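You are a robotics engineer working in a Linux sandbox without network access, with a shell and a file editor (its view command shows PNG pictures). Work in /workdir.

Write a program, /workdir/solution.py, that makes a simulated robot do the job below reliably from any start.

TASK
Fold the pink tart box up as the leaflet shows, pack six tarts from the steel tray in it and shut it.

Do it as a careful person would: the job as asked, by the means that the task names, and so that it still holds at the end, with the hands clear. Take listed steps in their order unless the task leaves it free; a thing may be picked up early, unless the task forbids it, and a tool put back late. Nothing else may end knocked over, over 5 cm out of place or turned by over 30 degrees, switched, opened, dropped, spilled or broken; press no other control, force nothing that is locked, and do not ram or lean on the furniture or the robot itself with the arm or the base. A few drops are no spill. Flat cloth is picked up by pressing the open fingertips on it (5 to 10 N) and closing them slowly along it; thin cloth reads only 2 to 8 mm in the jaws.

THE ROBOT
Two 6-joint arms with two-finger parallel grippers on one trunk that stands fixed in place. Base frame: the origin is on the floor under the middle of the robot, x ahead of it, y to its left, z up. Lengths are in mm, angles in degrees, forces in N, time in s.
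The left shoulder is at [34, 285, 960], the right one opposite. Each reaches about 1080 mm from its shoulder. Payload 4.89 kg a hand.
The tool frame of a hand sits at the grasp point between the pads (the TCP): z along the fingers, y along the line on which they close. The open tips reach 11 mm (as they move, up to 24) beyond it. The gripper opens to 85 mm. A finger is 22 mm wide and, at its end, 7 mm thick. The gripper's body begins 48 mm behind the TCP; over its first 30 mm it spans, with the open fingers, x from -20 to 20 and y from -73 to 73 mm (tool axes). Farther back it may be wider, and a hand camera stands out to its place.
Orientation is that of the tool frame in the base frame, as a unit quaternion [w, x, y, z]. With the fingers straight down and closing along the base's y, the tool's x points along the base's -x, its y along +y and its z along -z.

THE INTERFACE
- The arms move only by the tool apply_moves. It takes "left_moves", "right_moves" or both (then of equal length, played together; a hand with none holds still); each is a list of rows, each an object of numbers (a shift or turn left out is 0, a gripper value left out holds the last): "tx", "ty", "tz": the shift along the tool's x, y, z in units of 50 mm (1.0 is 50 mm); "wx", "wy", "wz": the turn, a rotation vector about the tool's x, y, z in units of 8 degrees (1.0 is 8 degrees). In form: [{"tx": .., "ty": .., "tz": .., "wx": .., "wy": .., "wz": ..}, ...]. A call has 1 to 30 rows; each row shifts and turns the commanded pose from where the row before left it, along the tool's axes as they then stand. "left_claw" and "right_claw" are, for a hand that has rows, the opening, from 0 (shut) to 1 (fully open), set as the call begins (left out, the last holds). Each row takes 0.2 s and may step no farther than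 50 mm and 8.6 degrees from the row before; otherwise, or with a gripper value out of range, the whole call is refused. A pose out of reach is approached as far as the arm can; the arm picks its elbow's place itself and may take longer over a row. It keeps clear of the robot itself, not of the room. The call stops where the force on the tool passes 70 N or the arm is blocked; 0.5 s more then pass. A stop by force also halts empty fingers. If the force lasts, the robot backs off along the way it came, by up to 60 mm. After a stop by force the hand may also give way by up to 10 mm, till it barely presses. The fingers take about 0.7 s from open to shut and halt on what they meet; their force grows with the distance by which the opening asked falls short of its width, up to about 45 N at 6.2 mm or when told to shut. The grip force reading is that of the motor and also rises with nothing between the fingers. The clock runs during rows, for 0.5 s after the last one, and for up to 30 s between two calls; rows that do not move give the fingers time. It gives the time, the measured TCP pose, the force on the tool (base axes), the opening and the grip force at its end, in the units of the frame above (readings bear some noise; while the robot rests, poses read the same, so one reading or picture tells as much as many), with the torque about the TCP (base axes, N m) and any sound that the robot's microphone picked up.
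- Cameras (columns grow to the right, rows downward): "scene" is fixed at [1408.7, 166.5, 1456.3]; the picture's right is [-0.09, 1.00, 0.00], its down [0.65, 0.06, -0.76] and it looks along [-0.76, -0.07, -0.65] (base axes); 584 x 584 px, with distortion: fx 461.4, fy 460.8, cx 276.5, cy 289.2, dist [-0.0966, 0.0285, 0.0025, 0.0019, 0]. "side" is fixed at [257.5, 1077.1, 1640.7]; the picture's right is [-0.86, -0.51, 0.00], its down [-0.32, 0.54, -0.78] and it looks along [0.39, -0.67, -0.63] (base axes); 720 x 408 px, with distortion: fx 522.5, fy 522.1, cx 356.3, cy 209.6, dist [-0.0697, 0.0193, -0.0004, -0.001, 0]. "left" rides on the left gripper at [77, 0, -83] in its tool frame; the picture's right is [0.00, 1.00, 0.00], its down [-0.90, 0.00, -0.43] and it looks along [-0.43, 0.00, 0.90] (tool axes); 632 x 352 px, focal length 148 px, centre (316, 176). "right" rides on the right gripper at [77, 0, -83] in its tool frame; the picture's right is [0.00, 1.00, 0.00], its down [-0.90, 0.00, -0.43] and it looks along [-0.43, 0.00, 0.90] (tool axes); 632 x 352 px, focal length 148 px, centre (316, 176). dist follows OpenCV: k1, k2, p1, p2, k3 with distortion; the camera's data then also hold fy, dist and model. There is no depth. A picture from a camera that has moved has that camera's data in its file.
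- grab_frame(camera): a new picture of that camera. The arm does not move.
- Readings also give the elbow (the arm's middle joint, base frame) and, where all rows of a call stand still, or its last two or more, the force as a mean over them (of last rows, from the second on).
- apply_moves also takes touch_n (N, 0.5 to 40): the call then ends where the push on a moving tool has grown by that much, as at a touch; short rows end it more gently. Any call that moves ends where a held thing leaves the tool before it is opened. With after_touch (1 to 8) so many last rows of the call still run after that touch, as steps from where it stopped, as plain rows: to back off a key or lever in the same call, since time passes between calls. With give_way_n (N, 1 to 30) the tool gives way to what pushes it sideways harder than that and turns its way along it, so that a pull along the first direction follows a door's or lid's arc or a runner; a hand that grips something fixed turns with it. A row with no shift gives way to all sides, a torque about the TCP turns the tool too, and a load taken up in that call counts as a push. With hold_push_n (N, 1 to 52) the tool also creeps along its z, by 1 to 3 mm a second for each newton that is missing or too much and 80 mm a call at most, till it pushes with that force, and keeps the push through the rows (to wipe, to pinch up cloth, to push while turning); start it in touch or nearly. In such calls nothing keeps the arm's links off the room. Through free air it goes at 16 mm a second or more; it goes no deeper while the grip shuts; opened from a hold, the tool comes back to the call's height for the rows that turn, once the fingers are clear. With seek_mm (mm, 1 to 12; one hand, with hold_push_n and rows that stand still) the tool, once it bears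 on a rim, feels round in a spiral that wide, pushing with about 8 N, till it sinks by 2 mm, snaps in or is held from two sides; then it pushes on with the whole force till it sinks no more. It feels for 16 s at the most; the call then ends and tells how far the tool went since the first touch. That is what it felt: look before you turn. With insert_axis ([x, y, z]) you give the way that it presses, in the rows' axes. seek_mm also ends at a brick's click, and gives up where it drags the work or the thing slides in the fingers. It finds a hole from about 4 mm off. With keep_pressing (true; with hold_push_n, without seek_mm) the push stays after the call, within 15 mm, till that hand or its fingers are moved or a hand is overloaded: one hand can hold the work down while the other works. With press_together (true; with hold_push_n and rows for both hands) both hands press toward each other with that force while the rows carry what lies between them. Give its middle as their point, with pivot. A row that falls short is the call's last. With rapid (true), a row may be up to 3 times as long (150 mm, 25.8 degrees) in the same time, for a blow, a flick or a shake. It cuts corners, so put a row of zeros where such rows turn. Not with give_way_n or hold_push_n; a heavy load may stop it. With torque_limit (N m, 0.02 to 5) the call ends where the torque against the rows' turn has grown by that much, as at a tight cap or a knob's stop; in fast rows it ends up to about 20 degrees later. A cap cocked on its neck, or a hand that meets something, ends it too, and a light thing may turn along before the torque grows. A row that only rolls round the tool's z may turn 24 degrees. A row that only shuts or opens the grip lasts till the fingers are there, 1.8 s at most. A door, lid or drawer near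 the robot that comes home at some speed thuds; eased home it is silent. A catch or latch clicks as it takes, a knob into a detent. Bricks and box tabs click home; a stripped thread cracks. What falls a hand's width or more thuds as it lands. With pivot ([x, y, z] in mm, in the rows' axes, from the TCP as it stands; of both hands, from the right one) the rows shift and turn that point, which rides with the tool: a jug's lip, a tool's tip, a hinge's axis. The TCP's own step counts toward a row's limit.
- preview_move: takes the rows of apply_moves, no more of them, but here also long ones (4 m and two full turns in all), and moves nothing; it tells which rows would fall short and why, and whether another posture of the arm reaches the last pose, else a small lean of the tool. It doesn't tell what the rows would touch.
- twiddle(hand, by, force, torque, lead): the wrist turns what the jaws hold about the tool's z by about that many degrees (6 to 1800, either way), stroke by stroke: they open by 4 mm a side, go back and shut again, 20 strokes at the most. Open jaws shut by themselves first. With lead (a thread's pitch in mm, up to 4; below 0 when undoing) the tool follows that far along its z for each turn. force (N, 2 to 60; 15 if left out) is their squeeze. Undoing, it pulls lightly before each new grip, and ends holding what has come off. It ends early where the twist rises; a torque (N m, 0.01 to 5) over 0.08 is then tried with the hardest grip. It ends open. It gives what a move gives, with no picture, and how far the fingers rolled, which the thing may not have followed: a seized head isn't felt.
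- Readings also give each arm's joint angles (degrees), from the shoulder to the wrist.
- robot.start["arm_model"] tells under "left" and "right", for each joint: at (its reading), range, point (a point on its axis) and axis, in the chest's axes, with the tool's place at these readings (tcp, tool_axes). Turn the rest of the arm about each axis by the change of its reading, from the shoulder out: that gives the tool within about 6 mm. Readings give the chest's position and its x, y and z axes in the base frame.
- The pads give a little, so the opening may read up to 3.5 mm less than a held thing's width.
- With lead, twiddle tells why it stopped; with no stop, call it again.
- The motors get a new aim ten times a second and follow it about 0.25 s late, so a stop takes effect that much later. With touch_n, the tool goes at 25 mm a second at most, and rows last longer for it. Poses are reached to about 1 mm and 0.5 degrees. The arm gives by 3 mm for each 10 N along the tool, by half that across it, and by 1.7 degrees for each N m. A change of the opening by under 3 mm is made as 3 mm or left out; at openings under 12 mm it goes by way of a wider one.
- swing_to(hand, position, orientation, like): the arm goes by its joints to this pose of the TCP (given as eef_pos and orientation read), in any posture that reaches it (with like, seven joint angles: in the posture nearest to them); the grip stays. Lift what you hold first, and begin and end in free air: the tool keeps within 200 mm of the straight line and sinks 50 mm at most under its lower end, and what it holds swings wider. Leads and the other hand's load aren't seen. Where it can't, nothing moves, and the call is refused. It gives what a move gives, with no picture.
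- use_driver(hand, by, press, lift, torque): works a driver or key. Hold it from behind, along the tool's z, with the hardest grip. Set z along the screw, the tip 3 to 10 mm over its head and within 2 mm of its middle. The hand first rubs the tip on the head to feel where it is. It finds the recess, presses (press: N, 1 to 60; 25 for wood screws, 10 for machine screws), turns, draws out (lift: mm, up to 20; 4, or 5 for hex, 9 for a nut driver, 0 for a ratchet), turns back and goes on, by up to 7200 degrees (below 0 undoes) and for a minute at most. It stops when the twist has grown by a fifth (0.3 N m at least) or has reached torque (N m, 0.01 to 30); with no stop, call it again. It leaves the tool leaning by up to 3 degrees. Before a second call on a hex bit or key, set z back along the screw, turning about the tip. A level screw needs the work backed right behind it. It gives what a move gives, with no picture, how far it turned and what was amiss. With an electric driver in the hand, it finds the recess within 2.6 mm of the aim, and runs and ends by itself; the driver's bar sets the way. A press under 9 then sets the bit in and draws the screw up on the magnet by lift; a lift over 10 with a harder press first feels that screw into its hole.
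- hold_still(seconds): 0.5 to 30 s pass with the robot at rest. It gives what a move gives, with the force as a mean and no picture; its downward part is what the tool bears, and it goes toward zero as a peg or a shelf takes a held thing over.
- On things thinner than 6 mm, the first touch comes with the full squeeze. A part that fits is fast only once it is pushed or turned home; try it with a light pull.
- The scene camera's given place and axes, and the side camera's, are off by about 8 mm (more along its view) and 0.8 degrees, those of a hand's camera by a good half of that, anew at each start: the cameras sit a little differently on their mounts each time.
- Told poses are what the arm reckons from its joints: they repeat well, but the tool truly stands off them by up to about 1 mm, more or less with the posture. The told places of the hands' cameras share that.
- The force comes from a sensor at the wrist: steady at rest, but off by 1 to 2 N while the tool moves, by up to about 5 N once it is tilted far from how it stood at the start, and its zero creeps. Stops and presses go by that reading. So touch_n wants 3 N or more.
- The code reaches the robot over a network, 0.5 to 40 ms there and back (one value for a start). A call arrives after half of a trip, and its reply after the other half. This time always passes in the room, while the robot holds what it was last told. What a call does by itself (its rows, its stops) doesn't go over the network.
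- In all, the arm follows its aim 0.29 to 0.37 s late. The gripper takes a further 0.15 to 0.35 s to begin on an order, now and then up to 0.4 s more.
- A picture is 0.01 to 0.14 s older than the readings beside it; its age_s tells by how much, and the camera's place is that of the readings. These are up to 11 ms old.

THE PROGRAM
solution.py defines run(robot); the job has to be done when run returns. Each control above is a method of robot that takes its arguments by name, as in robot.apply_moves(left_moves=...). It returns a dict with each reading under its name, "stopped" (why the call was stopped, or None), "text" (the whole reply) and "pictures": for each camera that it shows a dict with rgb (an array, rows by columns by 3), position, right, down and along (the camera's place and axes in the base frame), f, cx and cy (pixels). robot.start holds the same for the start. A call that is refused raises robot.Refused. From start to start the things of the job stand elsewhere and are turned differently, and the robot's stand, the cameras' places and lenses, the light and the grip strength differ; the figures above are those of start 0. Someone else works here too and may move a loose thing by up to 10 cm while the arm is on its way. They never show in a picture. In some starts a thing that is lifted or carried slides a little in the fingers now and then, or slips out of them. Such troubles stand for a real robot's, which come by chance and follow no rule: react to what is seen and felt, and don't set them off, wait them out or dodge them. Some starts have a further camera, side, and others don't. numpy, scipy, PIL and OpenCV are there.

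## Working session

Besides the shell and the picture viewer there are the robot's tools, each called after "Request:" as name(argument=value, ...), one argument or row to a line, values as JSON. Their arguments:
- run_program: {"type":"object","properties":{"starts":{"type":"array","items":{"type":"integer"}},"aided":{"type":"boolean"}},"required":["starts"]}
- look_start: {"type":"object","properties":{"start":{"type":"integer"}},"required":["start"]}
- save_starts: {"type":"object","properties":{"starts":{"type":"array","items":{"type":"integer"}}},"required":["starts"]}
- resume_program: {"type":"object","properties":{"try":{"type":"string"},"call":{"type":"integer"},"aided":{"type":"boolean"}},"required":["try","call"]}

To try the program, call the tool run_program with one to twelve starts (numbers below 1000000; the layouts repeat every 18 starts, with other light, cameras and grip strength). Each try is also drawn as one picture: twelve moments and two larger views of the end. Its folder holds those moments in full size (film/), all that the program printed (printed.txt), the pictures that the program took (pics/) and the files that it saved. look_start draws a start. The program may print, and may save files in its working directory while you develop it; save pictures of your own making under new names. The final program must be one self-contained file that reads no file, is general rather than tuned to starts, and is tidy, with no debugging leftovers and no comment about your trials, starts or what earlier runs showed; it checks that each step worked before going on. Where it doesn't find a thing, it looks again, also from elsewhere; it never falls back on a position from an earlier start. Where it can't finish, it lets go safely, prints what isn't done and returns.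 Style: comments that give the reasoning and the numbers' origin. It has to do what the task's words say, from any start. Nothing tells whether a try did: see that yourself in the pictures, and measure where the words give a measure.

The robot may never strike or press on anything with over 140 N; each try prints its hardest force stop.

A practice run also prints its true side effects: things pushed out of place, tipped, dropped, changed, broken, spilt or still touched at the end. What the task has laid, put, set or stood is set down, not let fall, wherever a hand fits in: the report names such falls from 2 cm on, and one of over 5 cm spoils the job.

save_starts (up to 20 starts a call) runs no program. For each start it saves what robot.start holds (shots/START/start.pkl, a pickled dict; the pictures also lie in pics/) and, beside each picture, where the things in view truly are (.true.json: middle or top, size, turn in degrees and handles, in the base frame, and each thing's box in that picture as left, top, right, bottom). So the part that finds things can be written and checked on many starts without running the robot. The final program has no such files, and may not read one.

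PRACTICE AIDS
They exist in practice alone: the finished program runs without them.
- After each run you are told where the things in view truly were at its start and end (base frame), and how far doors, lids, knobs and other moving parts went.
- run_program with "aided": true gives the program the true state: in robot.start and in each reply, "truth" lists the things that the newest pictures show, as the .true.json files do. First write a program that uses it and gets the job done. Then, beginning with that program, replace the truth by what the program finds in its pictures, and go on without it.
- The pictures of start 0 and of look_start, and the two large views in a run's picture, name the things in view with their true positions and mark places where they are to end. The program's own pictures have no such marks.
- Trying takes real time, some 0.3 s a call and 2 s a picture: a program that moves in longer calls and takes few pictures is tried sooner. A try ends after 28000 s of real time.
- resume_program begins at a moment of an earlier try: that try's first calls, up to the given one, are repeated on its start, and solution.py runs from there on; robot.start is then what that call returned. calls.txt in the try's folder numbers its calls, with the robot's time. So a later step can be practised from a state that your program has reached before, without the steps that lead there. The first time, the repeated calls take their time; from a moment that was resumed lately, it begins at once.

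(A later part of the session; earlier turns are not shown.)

View /workdir/runs/002_start7/pics/000_scene.png

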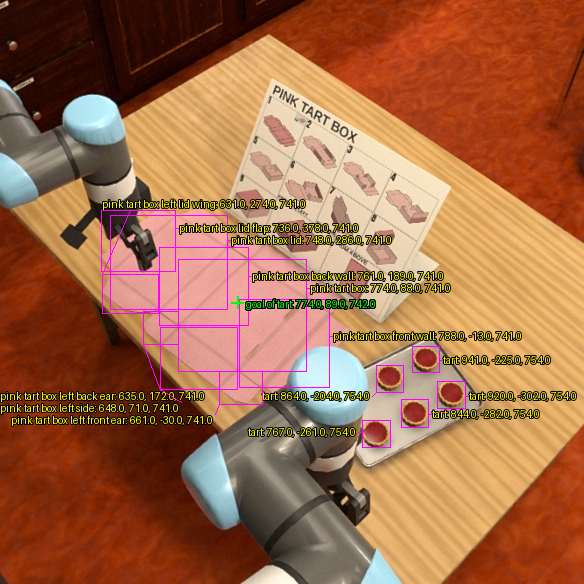

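```bash
cd /workdir; cat > geo.py <<'EOF'
import numpy as np, cv2, pickle, json, glob
def project(cam,P):
    P=np.asarray(P,float); d=P-np.asarray(cam['position'])
    z=d@np.asarray(cam['along']); x=d@np.asarray(cam['right'])/z; y=d@np.asarray(cam['down'])/z
    if 'dist' in cam:
        k1,k2,p1,p2,k3=cam['dist']; r2=x*x+y*y; g=1+k1*r2+k2*r2*r2+k3*r2**3
        x,y=x*g+2*p1*x*y+p2*(r2+2*x*x), y*g+p1*(r2+2*y*y)+2*p2*x*y
    return np.stack([cam['cx']+cam['f']*x, cam['cy']+cam.get('fy',cam['f'])*y],-1)
def ortho(cam,o,ex,ey,xs,ys):
    X,Y=np.meshgrid(xs,ys); P=np.asarray(o)+X[...,None]*np.asarray(ex)+Y[...,None]*np.asarray(ey)
    uv=project(cam,P).astype(np.float32)
    return cv2.remap(cam['rgb'],uv[...,0],uv[...,1],cv2.INTER_CUBIC)
def truth(i):
    th={'tart':[]}
    for f in glob.glob(f'shots/{i}/pics/*.true.json'):
        for t in json.load(open(f))['things']:
            if t['name']=='tart':
                if t['centre'] not in [u['centre'] for u in th['tart']]: th['tart'].append(t)
            else: th[t['name']]=t
    return th
def start(i): return pickle.load(open(f'shots/{i}/start.pkl','rb'))
EOF
python3 -c "
from geo import *
from PIL import Image
W=Image.new('RGB',(6*330,3*400))
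for i in range(18):
    s=start(i); 
    cam=s['pictures']['scene']
    im=ortho(cam,[0,0,741],[0,-1,0],[-1,0,0],np.arange(-700,620,4),np.arange(-1700,-100,4))
    W.paste(Image.fromarray(im),((i%6)*330,(i//6)*400))
W.save('v/b.png')
"

```

```text
(no output)
```

View /workdir/v/b.png

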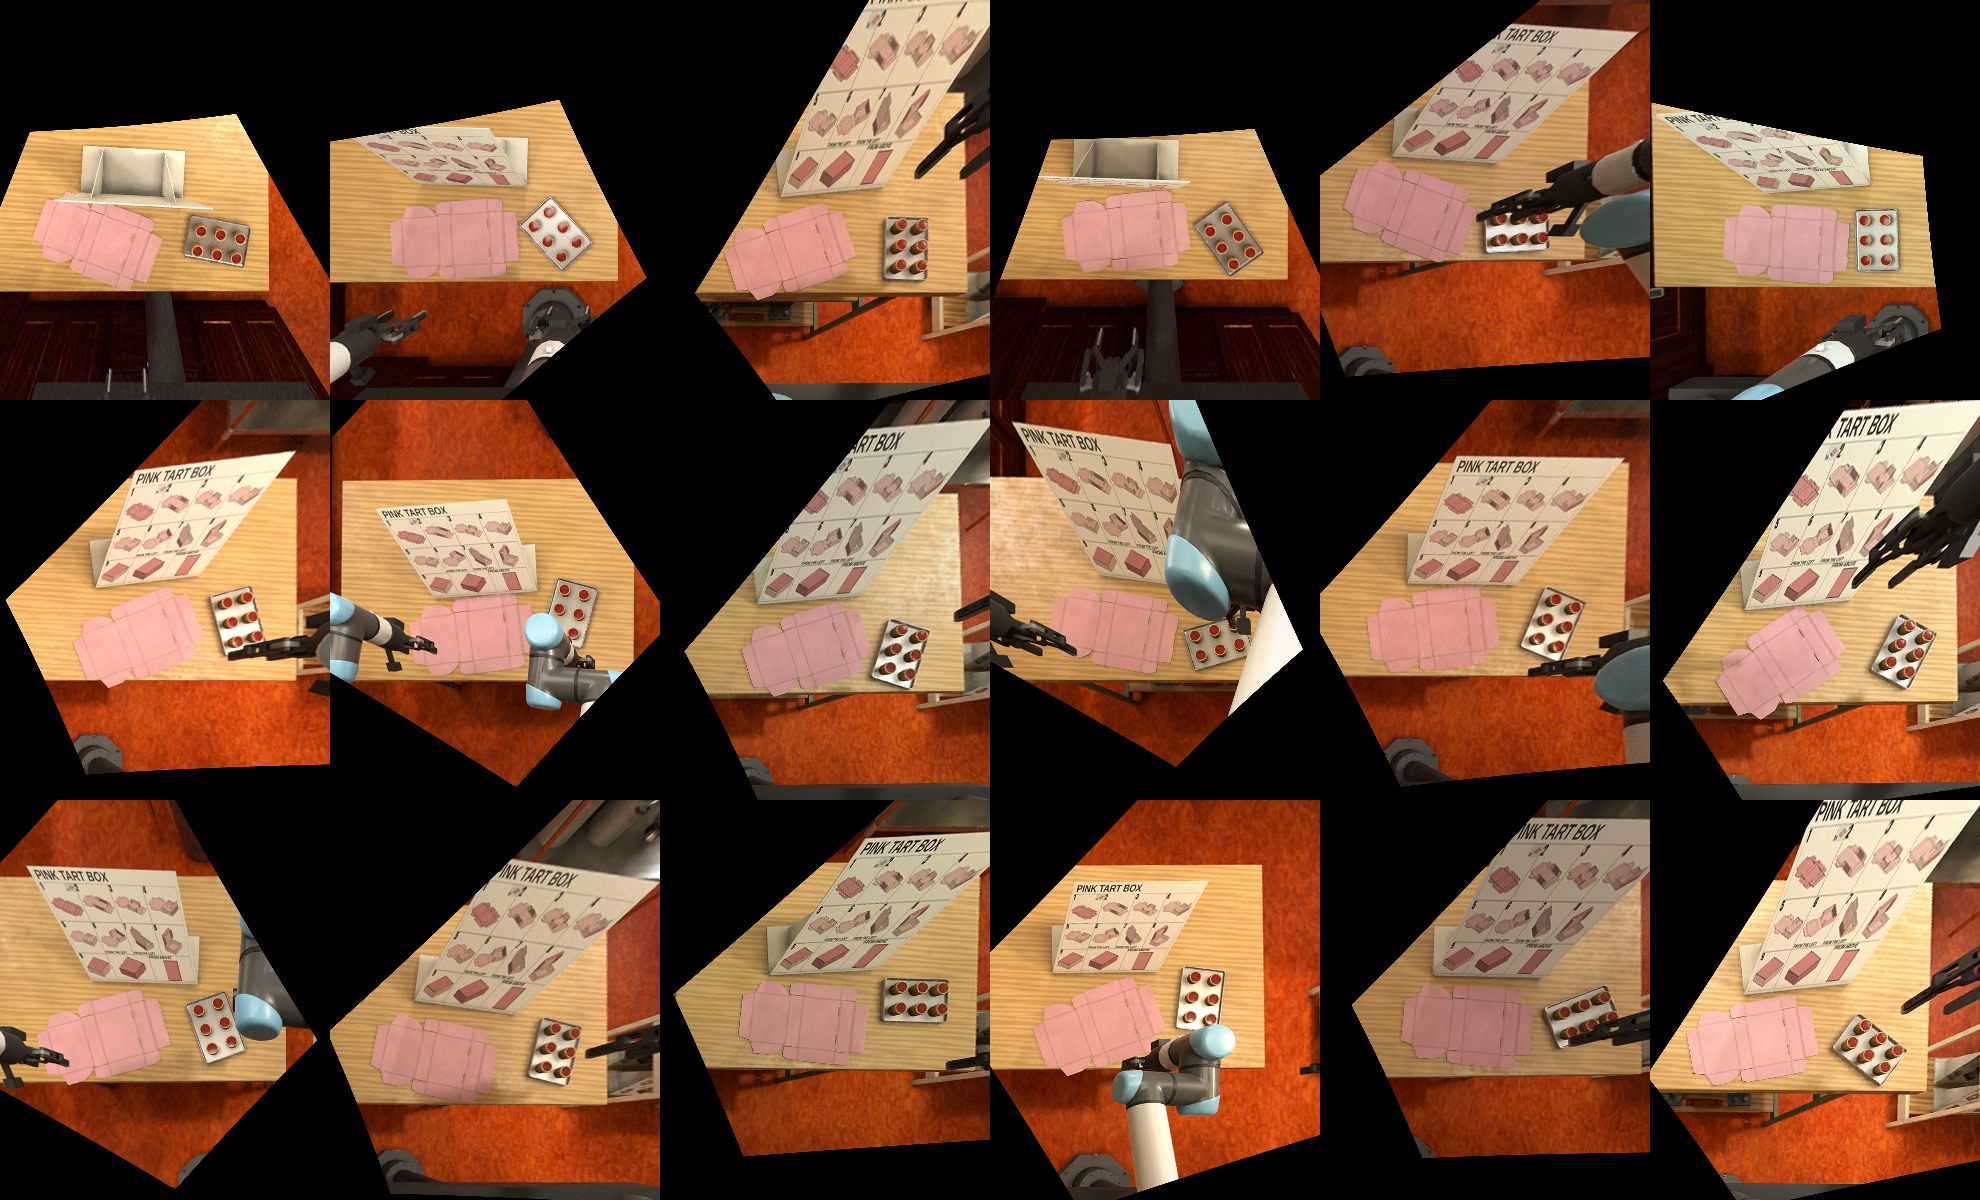

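```bash
cd /workdir; cat > solution.py <<'EOF'
import numpy as np, cv2, pickle, time
from scipy.spatial.transform import Rotation as Rot

def quat_R(q): return Rot.from_quat([q[1],q[2],q[3],q[0]]).as_matrix()
def rows_to(p0,R0,p1,R1,step=45,turn=8):
    rv=Rot.from_matrix(R0.T@R1).as_rotvec()
    n=max(1,int(np.ceil(max(np.linalg.norm(p1-p0)/step,np.degrees(np.linalg.norm(rv))/turn))))
    rows=[];R=R0
    for k in range(n):
        t=R.T@(p1-p0)/n/50; w=np.degrees(rv)/n/8
        rows.append(dict(tx=t[0],ty=t[1],tz=t[2],wx=w[0],wy=w[1],wz=w[2]))
        R=R@Rot.from_rotvec(rv/n).as_matrix()
    return rows
def run(robot):
    s=robot.start
    print([a for a in dir(robot) if not a.startswith('__')])
    print(s.keys())
    for t in s['truth']: print(t)
    def go(h,p,R,**kw):
        nonlocal s
        rows=rows_to(np.array(s[h+'_eef_pos']),quat_R(s[h+'_orientation']),np.array(p,float),R)
        s=robot.apply_moves(**{h+'_moves':rows},**kw)
        print(s['text']); print(s.keys(), list(s.get('pictures',{})))
    D=np.diag([-1.,1,-1])
    def pitch(a): return Rot.from_euler('y',-a,degrees=True).as_matrix()@D
    go('right',[500,-450,1100],D)
    for y,z in ((250,1000),(100,1000),(250,880),(100,880)):
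        go('left',[880+(z-880)*0.4,y,z-60],pitch(55))
        r=robot.grab_frame(camera='left'); print(r['text'], r.keys())
EOF
```

```text
(no output)
```

```bash
cd /workdir; python3 -c "
from geo import *
from PIL import Image
# triangulate leaflet corners in start 7 / look at rectified leaflet
for i in (7,14,9,12):
    s=start(i)
    print(i,[ (c,s['pictures'][c]['position'],s['pictures'][c]['f']) for c in ('scene','side')])
W=Image.new('RGB',(1440,816))
for k,i in enumerate((7,14,9,12)):
    W.paste(Image.open(f'shots/{i}/pics/000_side.png'),((k%2)*720,(k//2)*408))
W.save('v/a.png')
"

```

```text
7 [('scene', array([ 300.4, -517.9, 1931.1]), 738.5), ('side', array([1191.1,  290.3, 1645.1]), 451.0)]
14 [('scene', array([ 398.4, 1019.1, 1504.6]), 738.5), ('side', array([ 341.4, -990.9, 1504.5]), 522.5)]
9 [('scene', array([ 256.9, -469.1, 1495.4]), 632.0), ('side', array([ 453.4,  660.4, 1495.3]), 391.5)]
12 [('scene', array([ 372.7, -327.1, 1648.3]), 597.5), ('side', array([1061.7,  524.2, 1648.6]), 412.8)]
```

View /workdir/v/a.png

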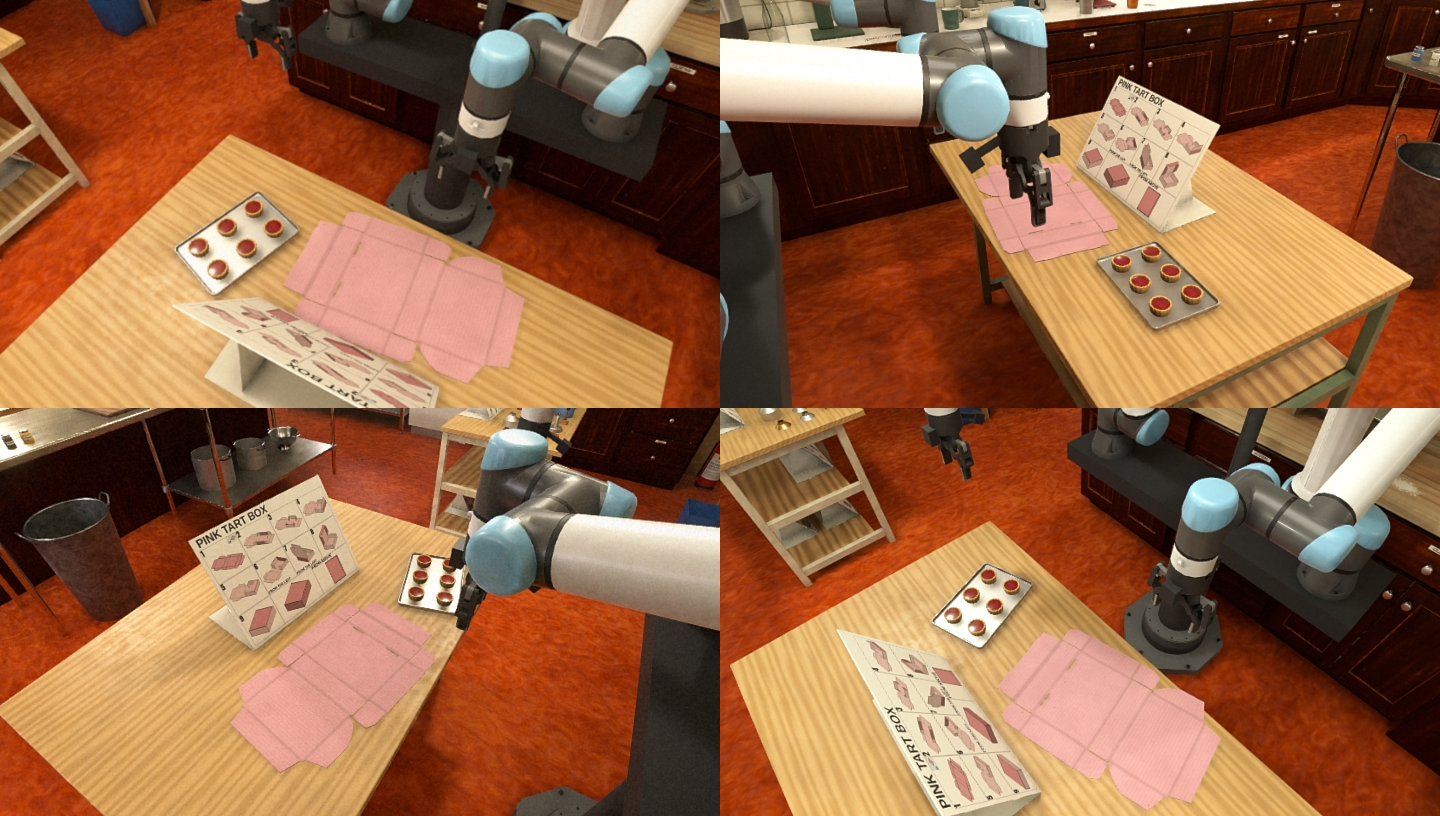

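```bash
cd /workdir; cat >> geo.py <<'EOF'
def ray(cam,uv):
    uv=np.asarray(uv,float).reshape(-1,1,2)
    K=np.array([[cam['f'],0,cam['cx']],[0,cam.get('fy',cam['f']),cam['cy']],[0,0,1]])
    xy=cv2.undistortPoints(uv,K,np.asarray(cam.get('dist',np.zeros(5)),float)).reshape(-1,2)
    return xy[:,:1]*np.asarray(cam['right'])+xy[:,1:]*np.asarray(cam['down'])+np.asarray(cam['along'])
def onplane(cam,uv,z):
    d=ray(cam,uv); p=np.asarray(cam['position']); return p+d*((z-p[2])/d[:,2:])
EOF
python3 -c "
from geo import *
from scipy.optimize import least_squares
s=start(0); cam=s['pictures']['side']
uv=np.array([[266.3,250],[359.3,170],[315,77],[205.5,143.8]])
print(onplane(cam,uv[:2],742))
def pts(p):
    x,y,a,w,h,t=p; e=np.array([np.sin(a),-np.cos(a),0]); n=np.array([np.cos(a),np.sin(a),0]); u=n*np.sin(t)+np.array([0,0,np.cos(t)])
    o=np.array([x,y,742]); return np.array([o-e*w/2,o+e*w/2,o+e*w/2+u*h,o-e*w/2+u*h])
r=least_squares(lambda p:(project(cam,pts(p))-uv).ravel(),[930,200,0,400,350,.3]); print(r.x,np.degrees(r.x[[2,5]]),r.fun.round(1)); print(pts(r.x))
"

```

```text
[[932.3056686  372.98843989 742.        ]
 [908.22271023 -47.74366785 742.        ]]
[ 9.20538139e+02  1.62273917e+02 -5.12898861e-02  4.22920787e+02
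  3.01077270e+02  5.20127334e-01] [-2.93869401 29.80110106] [ 0.2  0.3 -0.2 -0.3  0.2  0.4 -0.2 -0.3]
[[ 931.3791642   373.45623234  742.        ]
 [ 909.69711445  -48.90839743  742.        ]
 [1059.13292627  -56.5796712  1003.26157858]
 [1080.81497603  365.78495857 1003.26157858]]
```

```bash
cd /workdir; python3 - <<'EOF'
s=open('solution.py').read()
i=s.index("    for y,z in")
s=s[:i]+'''    n=np.array([-np.cos(np.radians(30)),0,np.sin(np.radians(30))]); u=np.array([.5,0,.866])
    R=pitch(35)
    for y,h in ((270,250),(60,250),(60,160),(270,160),(270,80),(60,80)):
        c=np.array([920+(y-162)*0.051,y,742])+u*h+n*150
        go('left',c-R@np.array([77,0,-83]),R)
        r=robot.grab_frame(camera='left'); print(r['text'], r.keys())
'''
open('solution.py','w').write(s)
EOF
```

```text
(no output)
```

Request:
run_program(
  starts=[0],
  aided=true,
)

```text
start 0: the program ran to its end; ended at 14 s after 13 calls; force stops 0; side effects: none; picture: runs/003_start0/film.png
truly, at the start (base frame, mm): pink tart box middle [727.0, 247.0, 741.0], turned -20.0 degrees; tart middle [800.0, -111.0, 754.0], turned 104.0 degrees; pink tart box inside top [727.0, 248.0, 742.0], turned -20.0 degrees; tart middle [770.0, -266.0, 754.0], turned 12.0 degrees; tart middle [692.0, -251.0, 754.0], turned -11.0 degrees; tart middle [706.0, -174.0, 754.0], turned 35.0 degrees; tart middle [785.0, -188.0, 754.0], turned 58.0 degrees; tart middle [721.0, -96.0, 754.0], turned 81.0 degrees; pink tart box left front ear middle [572.0, 194.0, 741.0], turned to -0.0 degrees (shut 90.0, open 0.0); pink tart box front wall middle [692.0, 151.0, 741.0], turned to -0.0 degrees (shut 90.0, open 0.0); pink tart box wall top middle [682.0, 123.0, 741.0], turned to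 -0.0 degrees (shut 90.0, open 0.0); pink tart box inner wall middle [672.0, 96.0, 741.0], turned to -0.0 degrees (shut 90.0, open 0.0); pink tart box left side middle [607.0, 290.0, 741.0], turned to 0.0 degrees (shut 90.0, open 0.0); pink tart box left back ear middle [642.0, 385.0, 741.0], turned to 0.0 degrees (shut 90.0, open 0.0); pink tart box right front ear middle [812.0, 107.0, 741.0], turned to -0.0 degrees (shut 90.0, open 0.0); pink tart box back wall middle [762.0, 342.0, 741.0], turned to -0.0 degrees (shut 90.0, open 0.0)
truly, at the end (base frame, mm): pink tart box middle [727.0, 247.0, 741.0], turned -20.0 degrees; tart middle [800.0, -111.0, 754.0], turned 104.0 degrees; pink tart box inside top [727.0, 248.0, 742.0], turned -20.0 degrees; tart middle [770.0, -266.0, 754.0], turned 12.0 degrees; tart middle [692.0, -251.0, 754.0], turned -11.0 degrees; tart middle [706.0, -174.0, 754.0], turned 35.0 degrees; tart middle [785.0, -188.0, 754.0], turned 58.0 degrees; tart middle [721.0, -96.0, 754.0], turned 81.0 degrees; tart box leaflet middle [1023.0, 162.0, 873.0], turned -93.0 degrees; pink tart box right front ear middle [812.0, 107.0, 741.0], turned to -0.0 degrees (shut 90.0, open 0.0); pink tart box right side middle [847.0, 203.0, 741.0], turned to 0.0 degrees (shut 90.0, open 0.0); pink tart box right back ear middle [881.0, 298.0, 741.0], turned to 0.0 degrees (shut 90.0, open 0.0); pink tart box front wall middle [692.0, 151.0, 741.0], turned to -0.0 degrees (shut 90.0, open 0.0); pink tart box wall top middle [682.0, 123.0, 741.0], turned to -0.0 degrees (shut 90.0, open 0.0); pink tart box inner wall middle [672.0, 96.0, 741.0], turned to -0.0 degrees (shut 90.0, open 0.0); steel tray middle [746.0, -181.0, 746.0], turned -11.0 degrees
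truly, parts that move: pink tart box left front ear turns from 90 (shut) to 0 (open) degrees: -0 at the start, -0 to -0 on the way, -0 at the end; pink tart box front wall turns from 90 (shut) to 0 (open) degrees: -0 at the start, -0 to -0 on the way, -0 at the end; pink tart box wall top turns from 90 (shut) to 0 (open) degrees: -0 at the start, -0 to -0 on the way, -0 at the end; pink tart box inner wall turns from 90 (shut) to 0 (open) degrees: -0 at the start, -0 to -0 on the way, -0 at the end; pink tart box left side turns from 90 (shut) to 0 (open) degrees: 0 at the start, 0 to 0 on the way, 0 at the end; pink tart box left back ear turns from 90 (shut) to 0 (open) degrees: 0 at the start, 0 to 0 on the way, 0 at the end; pink tart box right front ear turns from 90 (shut) to 0 (open) degrees: -0 at the start, -0 to -0 on the way, -0 at the end; pink tart box back wall turns from 90 (shut) to 0 (open) degrees: -0 at the start, -0 to -0 on the way, -0 at the end
left_ft_torque: [0.11, -0.02, 0.12]
left_gripper_width: 85.1
left_gripper_force: 0.1
left_joint angles: [1.3, 53.1, 0.0, 69.8, 158.0, 90.8, 1.0]
left_elbow: [399.0, 405.0, 1215.0]
right_eef_pos: [500.2, -449.8, 1099.6]
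right_orientation: [0.0, 0.0, 1.0, 0.0]
right_contact_force: [0.1, -0.1, 0.5]
right_ft_torque: [0.01, 0.02, 0.01]
right_gripper_width: 85.1
right_gripper_force: 0.1
right_joint angles: [-21.6, -9.5, 0.0, 105.0, 95.5, 90.0, -21.5]
right_elbow: [-1.9, -387.8, 1379.2]
left joints allow a turn about the tool's z of: [170.0, -170.0]
chest position: [-0.1, -0.1, 959.8]
chest axes: [[1.0, 0.0, 0.0], [0.0, 1.0, 0.0], [0.0, 0.0, 1.0]]
dict_keys(['stopped', 'text', 'clock', 'left_eef_pos', 'left_orientation', 'left_contact_force', 'left_ft_torque', 'left_gripper_width', 'left_gripper_force', 'left_joint angles', 'left_elbow', 'right_eef_pos', 'right_orientation', 'right_contact_force', 'right_ft_torque', 'right_gripper_width', 'right_gripper_force', 'right_joint angles', 'right_elbow', "left joints allow a turn about the tool's z of", 'chest position', 'chest axes', 'truth', 'pictures']) []
taken dict_keys(['stopped', 'text', 'taken', 'truth', 'pictures'])
clock: 13.7
left_eef_pos: [934.4, 59.9, 861.8]
left_orientation: [0.301, 0.0, 0.954, 0.001]
left_contact_force: [-0.4, -0.9, -0.6]
left_ft_torque: [0.06, -0.1, 0.08]
left_gripper_width: 85.1
left_gripper_force: 0.1
left_joint angles: [16.7, 60.4, 0.0, 54.5, 148.8, 99.6, 13.8]
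left_elbow: [411.9, 306.8, 1170.1]
right_eef_pos: [500.1, -450.0, 1099.6]
right_orientation: [0.0, 0.0, 1.0, 0.0]
right_contact_force: [0.0, -0.2, 0.3]
right_ft_torque: [0.02, -0.01, -0.01]
right_gripper_width: 85.1
right_gripper_force: 0.1
right_joint angles: [-21.6, -9.5, 0.0, 105.0, 95.5, 90.0, -21.5]
right_elbow: [-3.1, -388.1, 1378.9]
left joints allow a turn about the tool's z of: [180.0, -160.0]
chest position: [0.0, -0.2, 959.8]
chest axes: [[1.0, -0.0002, 0.0], [0.0002, 1.0, 0.0], [0.0, 0.0, 1.0]]
dict_keys(['stopped', 'text', 'clock', 'left_eef_pos', 'left_orientation', 'left_contact_force', 'left_ft_torque', 'left_gripper_width', 'left_gripper_force', 'left_joint angles', 'left_elbow', 'right_eef_pos', 'right_orientation', 'right_contact_force', 'right_ft_torque', 'right_gripper_width', 'right_gripper_force', 'right_joint angles', 'right_elbow', "left joints allow a turn about the tool's z of", 'chest position', 'chest axes', 'truth', 'pictures']) []
taken dict_keys(['stopped', 'text', 'taken', 'truth', 'pictures'])
```

```bash
cd /workdir; ls runs/003_start0 runs/003_start0/pics; cat runs/003_start0/calls.txt; head -c 1500 runs/003_start0/printed.txt; python3 -c "
from geo import *
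from PIL import Image
import glob
fs=sorted(glob.glob('runs/003_start0/pics/*left.png'))[1:]
u=np.array([.5,0,.866]); e=np.array([-0.051,-.9987,0]); u=np.array([.4993,-.0256,.866])
acc=0;ws=0
xs=np.arange(-215,215,.25); ys=np.arange(-305,5,.25)
X,Y=np.meshgrid(xs,ys); P=np.array([920.5,162,742])+X[...,None]*e-Y[...,None]*u
best=np.full(X.shape,1e9); out=np.zeros(X.shape+(3,),np.uint8)
for f in fs:
    cam=json.load(open(f[:-3]+'json')); cam['rgb']=np.array(Image.open(f).convert('RGB'))
    uv=project(cam,P).astype(np.float32)
    im=cv2.remap(cam['rgb'],uv[...,0],uv[...,1],cv2.INTER_LANCZOS4)
    d=np.hypot(uv[...,0]-316,(uv[...,1]-130)*1.5)+1e4*((uv[...,1]>195)|(uv[...,1]<0))
    m=d<best; out[m]=im[m]; best[m]=d[m]
Image.fromarray(out).save('v/leaflet.png')
"
```

```text
runs/003_start0:
calls.txt
film
film.png
pics
printed.txt
solution.py

runs/003_start0/pics:
000_left.json
000_left.png
000_right.json
000_right.png
000_scene.json
000_scene.png
000_side.json
000_side.png
003_left.json
003_left.png
006_left.json
006_left.png
008_left.json
008_left.png
010_left.json
010_left.png
013_left.json
013_left.png
015_left.json
015_left.png
1 1.5 s apply_moves
2 4.2 s apply_moves
3 4.2 s grab_frame
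4 6.7 s apply_moves
5 6.8 s grab_frame
6 8.9 s apply_moves
7 8.9 s grab_frame
8 10.7 s apply_moves
9 10.7 s grab_frame
10 11.8 s apply_moves
11 11.8 s grab_frame
12 13.7 s apply_moves
13 13.7 s grab_frame
['Refused', '_answer', '_n', 'start']
dict_keys(['stopped', 'text', 'clock', 'left_eef_pos', 'left_orientation', 'left_contact_force', 'left_ft_torque', 'left_gripper_width', 'left_gripper_force', 'left_joint angles', 'left_elbow', 'right_eef_pos', 'right_orientation', 'right_contact_force', 'right_ft_torque', 'right_gripper_width', 'right_gripper_force', 'right_joint angles', 'right_elbow', 'chest position', 'chest axes', 'truth', 'pictures', 'arm_model'])
{'name': 'pink tart box', 'centre': [727.0, 247.0, 741.0], 'size': [202.0, 151.0, 2.0], 'yaw': -20.0, 'tilt': 0, 'foot_top_z': [740.0, 742.0]}
{'name': 'tart', 'centre': [800.0, -111.0, 754.0], 'size': [48.0, 48.0, 20.0], 'yaw': 104.0, 'tilt': 0, 'foot_top_z': [744.0, 764.0]}
{'name': 'pink tart box inside', 'top': [727.0, 248.0, 742.0], 'size': [176.0, 116.0], 'yaw': -20.0}
{'name': 'tart', 'centre': [770.0, -266.0, 754.0], 'size': [48.0, 48.0, 20.0], 'yaw': 12.0, 'tilt': 0, 'foot_top_z': [744.0, 764.0]}
{'name': 'tart', 'centre': [692.0, -251.0, 754.0], 'size': [48.0, 48.0, 20.0], 'yaw': -11.0, 'tilt': 0, 'foot_top_z': [744.0, 764.0]}
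{'name': 'tart', 'centre': [706.0, -174.0, 754.0], 'size': [48.0, 48.0, 20.0], 'yaw': 35.0, 'tilt': 0, 'foot_top_z': [744.0, 764.0]}
{'name': 'tart', 'centre': [785.0, -188.0, 754.0], 'size': [48.0, 48.0, 20.0], 'yaw': 58.0, 'tilt': 0, 'foot_top_z': [744.0, 764.0]}
{'name': 'tart', 'centre': [721.0, -96.0, 754.0], 'size': [48.0, 48.0, 20.0], 'yaw': 81.0, 'tilt': 0, 'foot_top_z': [744.0, 764
```

View /workdir/v/leaflet.png

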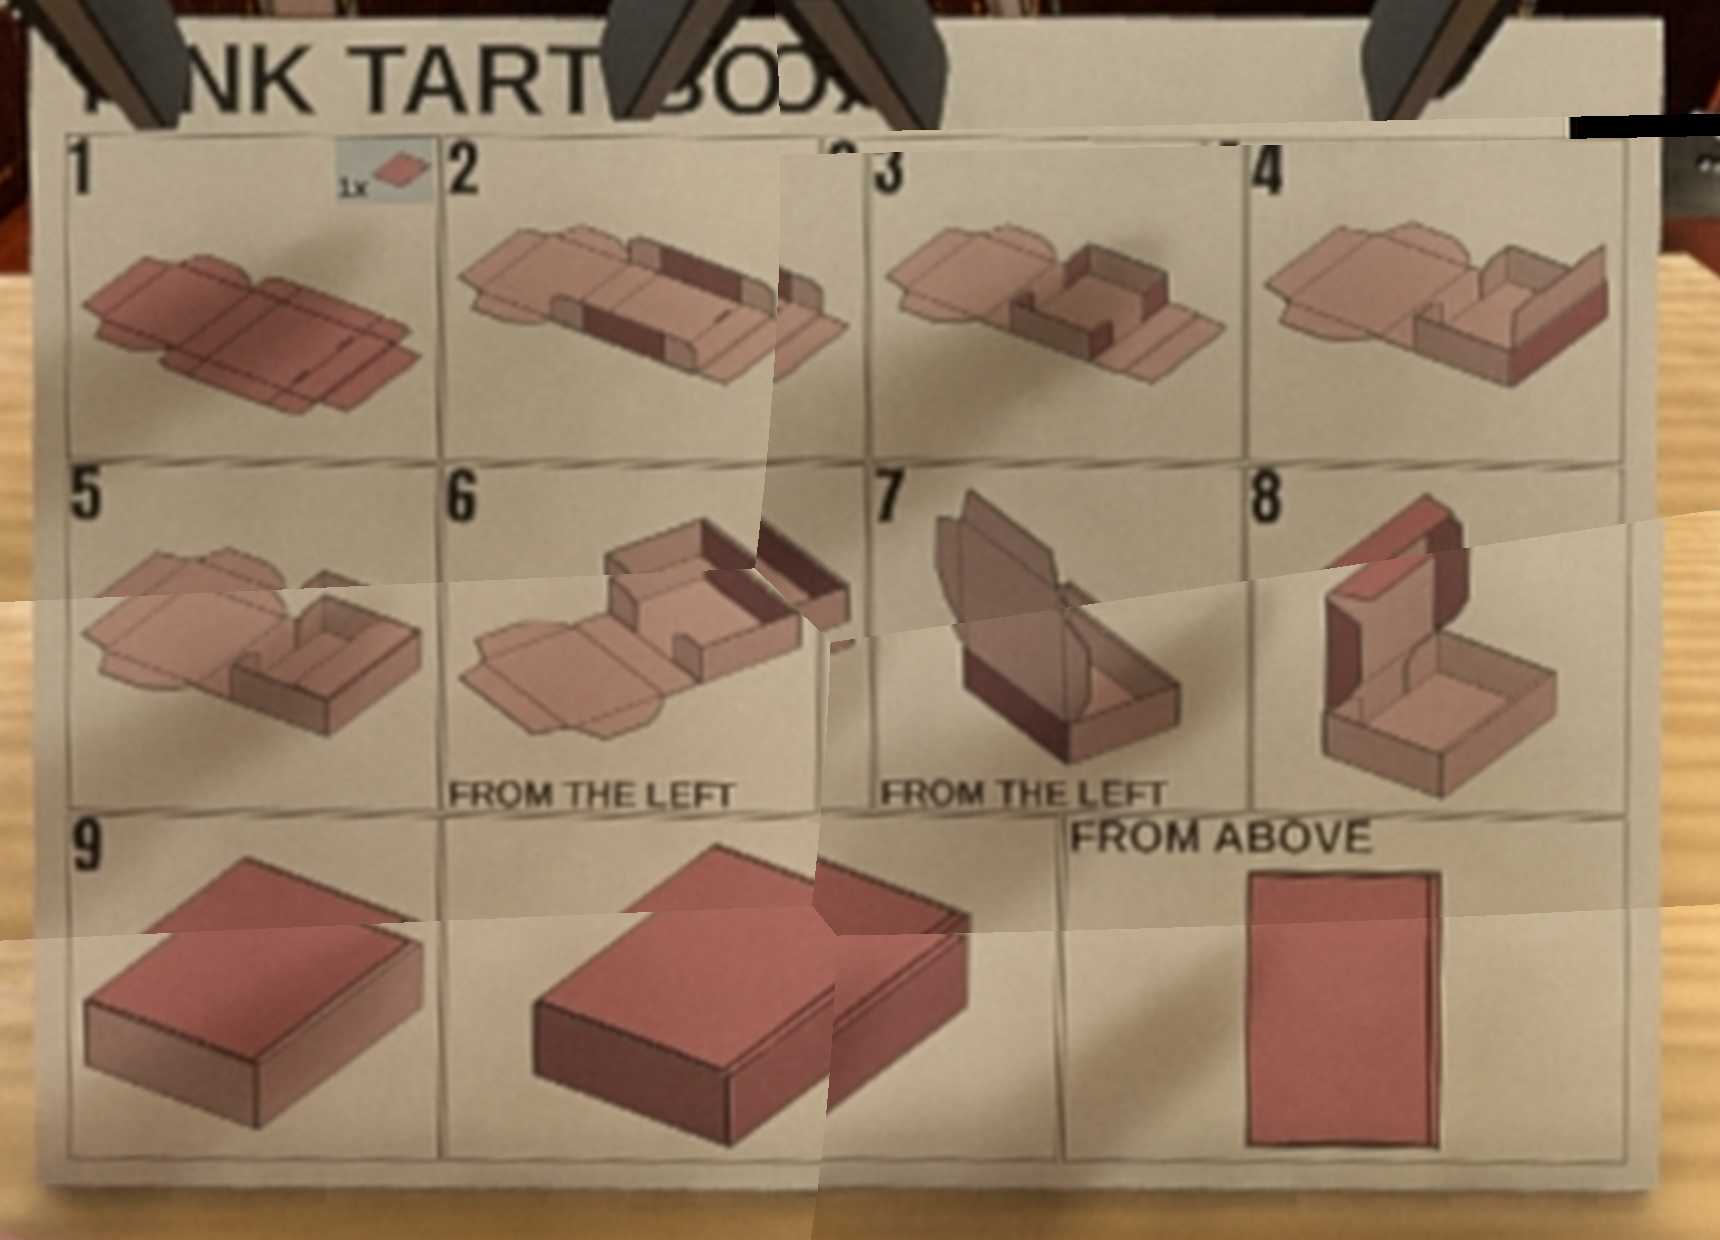

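```bash
cd /workdir; pip list 2>/dev/null | head -30; cat > lib.py <<'EOF'
import numpy as np, cv2, time
from scipy.spatial.transform import Rotation as Rot
np.set_printoptions(precision=1,suppress=True,linewidth=200)
DOWN=np.diag([-1.,1,-1])
def rot(ax,deg):
    v={'x':[1,0,0],'y':[0,1,0],'z':[0,0,1]}[ax] if isinstance(ax,str) else ax
    return Rot.from_rotvec(np.radians(deg)*np.array(v,float)/np.linalg.norm(v)).as_matrix()
def quat_R(q): return Rot.from_quat([q[1],q[2],q[3],q[0]]).as_matrix()
def rows_to(p0,R0,p1,R1,step=45,turn=8):
    rv=Rot.from_matrix(R0.T@R1).as_rotvec()
    n=max(1,int(np.ceil(max(np.linalg.norm(p1-p0)/step,np.degrees(np.linalg.norm(rv))/turn))))
    rows=[];R=R0
    for k in range(n):
        t=R.T@(p1-p0)/n/50; w=np.degrees(rv)/n/8
        rows.append(dict(tx=t[0],ty=t[1],tz=t[2],wx=w[0],wy=w[1],wz=w[2]))
        R=R@Rot.from_rotvec(rv/n).as_matrix()
    return rows
EOF
cat lib.py > solution.py; cat >> solution.py <<'EOF'
def run(robot):
    s=robot.start
    def show(h,tag=''):
        print(tag,s['clock'],s[h+'_eef_pos'],s[h+'_contact_force'],s[h+'_ft_torque'],s[h+'_gripper_width'],s['stopped'],s['text'].split('clock')[0])
    def go(h,p,R,step=45,**kw):
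        nonlocal s
        rows=rows_to(np.array(s[h+'_eef_pos']),quat_R(s[h+'_orientation']),np.array(p,float),R,step)
        s=robot.apply_moves(**{h+'_moves':rows},**kw)
    def raw(h,rows,**kw):
        nonlocal s
        s=robot.apply_moves(**{h+'_moves':rows},**kw)
    t0=time.time()
    # the right camera looks at the left gripper
    go('left',[600,100,950],rot('z',90)@DOWN)
    Rr=rot('x',64.5)@rot('z',90)@DOWN
    go('right',[600,-200,950],Rr)
    go('right',np.array([600,-100,975])-Rr@[77,0,-83],Rr); show('right')
    for c in (1,.6,.3,0):
        raw('left',[{}]*6,left_claw=c); show('left'); robot.grab_frame(camera='right')
    go('left',[600,100,950],DOWN); robot.grab_frame(camera='right')
    go('right',[560,-350,1050],DOWN)
    print(time.time()-t0)
    P=np.array([620,600,790.])
    go('left',P+[0,0,100],DOWN)
    for name,R in [('0',DOWN)]+[(f'{a}{d}',rot(a,d)@DOWN) for a,d in (('x',15),('x',-15),('x',-30),('x',-45),('y',-15),('y',-30),('y',-45))]:
        go('left',P-[0,0,15],R)
        go('left',P-[0,0,45],R,step=2,touch_n=4); show('left',name)
        raw('left',[{}]*3); show('left','  still')
        if name=='0':
            for k in range(3):
                raw('left',[{'tz':1/50},{},{},{}]); show('left','  +1')
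            raw('left',[{}]*3); show('left','  still')
            raw('left',[{}]*3); show('left','  still')
        go('left',P,R)
    for c in (1,.75,.5,.25,.1):
        go('left',P-[0,0,15],DOWN,left_claw=c); raw('left',[{}]*3)
        go('left',P-[0,0,45],DOWN,step=2,touch_n=4); show('left',c)
        go('left',P,DOWN)
    print(time.time()-t0)
EOF
```

```text
(no output)
```

Request:
run_program(
  starts=[0],
  aided=true,
)

```text
start 0: the program ran to its end; ended at 109 s after 72 calls; force stops 0; side effects: none; picture: runs/004_start0/film.png
truly, at the start (base frame, mm): pink tart box middle [727.0, 247.0, 741.0], turned -20.0 degrees; tart middle [800.0, -111.0, 754.0], turned 104.0 degrees; pink tart box inside top [727.0, 248.0, 742.0], turned -20.0 degrees; tart middle [770.0, -266.0, 754.0], turned 12.0 degrees; tart middle [692.0, -251.0, 754.0], turned -11.0 degrees; tart middle [706.0, -174.0, 754.0], turned 35.0 degrees; tart middle [785.0, -188.0, 754.0], turned 58.0 degrees; tart middle [721.0, -96.0, 754.0], turned 81.0 degrees; pink tart box left front ear middle [572.0, 194.0, 741.0], turned to -0.0 degrees (shut 90.0, open 0.0); pink tart box front wall middle [692.0, 151.0, 741.0], turned to -0.0 degrees (shut 90.0, open 0.0); pink tart box wall top middle [682.0, 123.0, 741.0], turned to -0.0 degrees (shut 90.0, open 0.0); pink tart box inner wall middle [672.0, 96.0, 741.0], turned to -0.0 degrees (shut 90.0, open 0.0); pink tart box left side middle [607.0, 290.0, 741.0], turned to 0.0 degrees (shut 90.0, open 0.0); pink tart box left back ear middle [642.0, 385.0, 741.0], turned to 0.0 degrees (shut 90.0, open 0.0); pink tart box right front ear middle [812.0, 107.0, 741.0], turned to -0.0 degrees (shut 90.0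, open 0.0); pink tart box back wall middle [762.0, 342.0, 741.0], turned to -0.0 degrees (shut 90.0, open 0.0)
truly, at the end (base frame, mm): pink tart box middle [727.0, 247.0, 741.0], turned -20.0 degrees; tart middle [800.0, -111.0, 754.0], turned 104.0 degrees; pink tart box inside top [727.0, 248.0, 742.0], turned -20.0 degrees; tart middle [770.0, -266.0, 754.0], turned 12.0 degrees; tart middle [692.0, -251.0, 754.0], turned -11.0 degrees; tart middle [706.0, -174.0, 754.0], turned 35.0 degrees; tart middle [785.0, -188.0, 754.0], turned 58.0 degrees; tart middle [721.0, -96.0, 754.0], turned 81.0 degrees; pink tart box left lid wing middle [686.0, 477.0, 741.0], turned to 0.0 degrees (shut 90.0, open 0.0); pink tart box left back ear middle [642.0, 385.0, 741.0], turned to 0.0 degrees (shut 90.0, open 0.0); pink tart box lid flap middle [827.0, 522.0, 741.0], turned to 0.0 degrees (shut 90.0, open 0.0); pink tart box lid middle [795.0, 434.0, 741.0], turned to 0.0 degrees (shut 90.0, open 0.0); pink tart box back wall middle [762.0, 342.0, 741.0], turned to -0.0 degrees (shut 90.0, open 0.0); pink tart box left side middle [607.0, 290.0, 741.0], turned to 0.0 degrees (shut 90.0, open 0.0); pink tart box right lid wing middle [907.0, 397.0, 741.0], turned to 0.0 degrees (shut 90.0, open 0.0); steel tray middle [746.0, -181.0, 746.0], turned -11.0 degrees
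truly, parts that move: pink tart box left front ear turns from 90 (shut) to 0 (open) degrees: -0 at the start, -0 to -0 on the way, -0 at the end; pink tart box front wall turns from 90 (shut) to 0 (open) degrees: -0 at the start, -0 to -0 on the way, -0 at the end; pink tart box wall top turns from 90 (shut) to 0 (open) degrees: -0 at the start, -0 to -0 on the way, -0 at the end; pink tart box inner wall turns from 90 (shut) to 0 (open) degrees: -0 at the start, -0 to -0 on the way, -0 at the end; pink tart box left side turns from 90 (shut) to 0 (open) degrees: 0 at the start, 0 to 0 on the way, 0 at the end; pink tart box left back ear turns from 90 (shut) to 0 (open) degrees: 0 at the start, 0 to 0 on the way, 0 at the end; pink tart box right front ear turns from 90 (shut) to 0 (open) degrees: -0 at the start, -0 to -0 on the way, -0 at the end; pink tart box back wall turns from 90 (shut) to 0 (open) degrees: -0 at the start, -0 to -0 on the way, -0 at the end
0.07, -0.02, 0.07] 0.0 None 
x-45 59.4 [619.7, 600.2, 760.2] [-0.3, 0.1, 1.9] [0.09, 0.02, 0.07] 0.0 stopped in row 10 (left hand): the force on the tool changed by as much as was asked; the commanded pose now lies on the row's line, as far along as the tool got 
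  still 60.7 [619.7, 600.2, 760.3] [-0.2, 0.3, 1.2] [0.09, 0.04, 0.07] 0.0 None 
y-15 65.4 [620.7, 599.9, 765.9] [0.0, -0.3, 0.6] [0.01, 0.05, 0.03] 0.0 stopped in row 7 (left hand): the force on the tool changed by as much as was asked; the commanded pose now lies on the row's line, as far along as the tool got 
  still 66.7 [620.7, 599.9, 765.9] [0.1, -0.5, 0.2] [0.06, 0.04, 0.03] 0.0 None 
y-30 70.5 [620.0, 599.9, 766.2] [-0.2, -0.8, 0.3] [0.07, -0.04, 0.07] 0.0 stopped in row 7 (left hand): the force on the tool changed by as much as was asked; the commanded pose now lies on the row's line, as far along as the tool got 
  still 71.8 [620.0, 599.8, 766.2] [-0.3, -0.7, -0.1] [0.06, -0.04, 0.07] 0.0 None 
y-45 75.9 [620.0, 600.5, 764.7] [-0.9, -1.1, 0.2] [0.07, -0.08, 0.13] 0.0 stopped in row 8 (left hand): the force on the tool changed by as much as was asked; the commanded pose now lies on the row's line, as far along as the tool got 
  still 77.2 [620.0, 600.4, 764.7] [-0.6, -1.3, 0.1] [0.09, -0.08, 0.15] 0.0 None 
1 84.8 [619.3, 599.8, 750.9] [0.0, 0.3, 1.1] [-0.03, -0.03, 0.01] 85.1 stopped in row 15 (left hand): the force on the tool changed by as much as was asked; the commanded pose now lies on the row's line, as far along as the tool got 
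0.75 91.2 [620.1, 600.4, 757.7] [-0.5, 0.7, 1.3] [-0.11, -0.05, 0.01] 64.3 stopped in row 11 (left hand): the force on the tool changed by as much as was asked; the commanded pose now lies on the row's line, as far along as the tool got 
0.5 97.1 [620.0, 600.3, 762.2] [-0.1, 0.2, 1.0] [-0.01, 0.01, 0.01] 42.4 stopped in row 9 (left hand): the force on the tool changed by as much as was asked; the commanded pose now lies on the row's line, as far along as the tool got 
0.25 102.9 [619.8, 600.1, 764.0] [-0.2, -0.1, 0.6] [-0.02, -0.02, 0.01] 21.1 stopped in row 8 (left hand): the force on the tool changed by as much as was asked; the commanded pose now lies on the row's line, as far along as the tool got 
0.1 108.6 [620.1, 599.7, 764.4] [-0.3, 0.5, 1.1] [-0.06, -0.02, 0.01] 8.8 stopped in row 8 (left hand): the force on the tool changed by as much as was asked; the commanded pose now lies on the row's line, as far along as the tool got 
100.49846839904785
```

```bash
cd /workdir; cut -c1-130 runs/004_start0/printed.txt | head -28; python3 -c "
from PIL import Image
import glob
fs=sorted(glob.glob('runs/004_start0/pics/*right.png'))[1:]
W=Image.new('RGB',(5*380,760))
for k,f in enumerate(fs):
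    W.paste(Image.open(f).crop((236,50,396,300)).resize((380,594),Image.LANCZOS),(k*380,0))
W.save('v/a.png')
Image.open(fs[0]).save('v/b.png')
"
```

```text
 8.2 [598.6, 8.5, 1007.4] [2.4, -0.2, -2.9] [0.38, 0.16, 0.31] 85.1 None 
 10.1 [600.5, 99.9, 949.7] [0.4, 0.1, 0.2] [-0.01, 0.05, 0.01] 85.1 None 
 12.6 [600.5, 99.9, 949.7] [0.1, 0.3, 0.2] [-0.04, 0.01, 0.0] 51.2 None 
 14.9 [600.5, 99.9, 949.7] [0.3, 0.1, 0.2] [-0.02, 0.05, 0.0] 25.3 None 
 17.4 [600.5, 99.9, 949.7] [0.2, 0.2, 0.1] [-0.04, 0.02, 0.0] 0.0 None 
21.599178314208984
0 30.4 [620.4, 600.0, 763.9] [-0.2, -0.6, 1.2] [0.03, 0.0, 0.0] 0.0 stopped in row 8 (left hand): the force on the tool changed by
  still 31.6 [620.5, 600.0, 763.9] [0.1, -0.2, 0.6] [0.03, 0.02, 0.0] 0.0 None 
  +1 33.1 [620.4, 600.0, 763.9] [-0.4, -0.4, 3.3] [0.03, -0.02, 0.0] 0.0 None 
  +1 34.5 [620.4, 600.0, 763.9] [-0.8, -0.8, 5.5] [0.03, 0.02, 0.01] 0.0 None 
  +1 36.0 [620.4, 600.0, 763.9] [-1.3, -0.8, 7.9] [-0.02, 0.06, 0.01] 0.0 None 
  still 37.3 [620.4, 600.0, 763.9] [-1.6, -0.9, 7.5] [0.0, 0.02, 0.0] 0.0 None 
  still 38.5 [620.4, 600.0, 763.9] [-1.8, -0.8, 7.8] [-0.02, -0.01, 0.0] 0.0 None 
x15 42.6 [620.0, 600.2, 764.3] [0.0, 0.1, 1.3] [-0.08, -0.03, 0.02] 0.0 stopped in row 8 (left hand): the force on the tool change
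  still 43.8 [620.0, 600.2, 764.3] [-0.2, 0.1, 0.4] [-0.05, -0.05, 0.0] 0.0 None 
x-15 48.3 [619.8, 600.0, 763.9] [-0.3, -0.3, 1.0] [0.03, -0.01, 0.01] 0.0 stopped in row 8 (left hand): the force on the tool chan
  still 49.6 [619.8, 600.0, 763.9] [-0.3, 0.1, 0.5] [0.0, 0.0, 0.03] 0.0 None 
x-30 53.7 [619.6, 599.9, 762.8] [-0.3, 0.2, 1.6] [0.04, 0.0, 0.05] 0.0 stopped in row 9 (left hand): the force on the tool changed
  still 55.0 [619.6, 599.9, 762.8] [-0.5, -0.1, 0.9] [0.07, -0.02, 0.07] 0.0 None 
x-45 59.4 [619.7, 600.2, 760.2] [-0.3, 0.1, 1.9] [0.09, 0.02, 0.07] 0.0 stopped in row 10 (left hand): the force on the tool chang
  still 60.7 [619.7, 600.2, 760.3] [-0.2, 0.3, 1.2] [0.09, 0.04, 0.07] 0.0 None 
y-15 65.4 [620.7, 599.9, 765.9] [0.0, -0.3, 0.6] [0.01, 0.05, 0.03] 0.0 stopped in row 7 (left hand): the force on the tool change
  still 66.7 [620.7, 599.9, 765.9] [0.1, -0.5, 0.2] [0.06, 0.04, 0.03] 0.0 None 
y-30 70.5 [620.0, 599.9, 766.2] [-0.2, -0.8, 0.3] [0.07, -0.04, 0.07] 0.0 stopped in row 7 (left hand): the force on the tool chan
  still 71.8 [620.0, 599.8, 766.2] [-0.3, -0.7, -0.1] [0.06, -0.04, 0.07] 0.0 None 
y-45 75.9 [620.0, 600.5, 764.7] [-0.9, -1.1, 0.2] [0.07, -0.08, 0.13] 0.0 stopped in row 8 (left hand): the force on the tool chan
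  still 77.2 [620.0, 600.4, 764.7] [-0.6, -1.3, 0.1] [0.09, -0.08, 0.15] 0.0 None 
1 84.8 [619.3, 599.8, 750.9] [0.0, 0.3, 1.1] [-0.03, -0.03, 0.01] 85.1 stopped in row 15 (left hand): the force on the tool change
```

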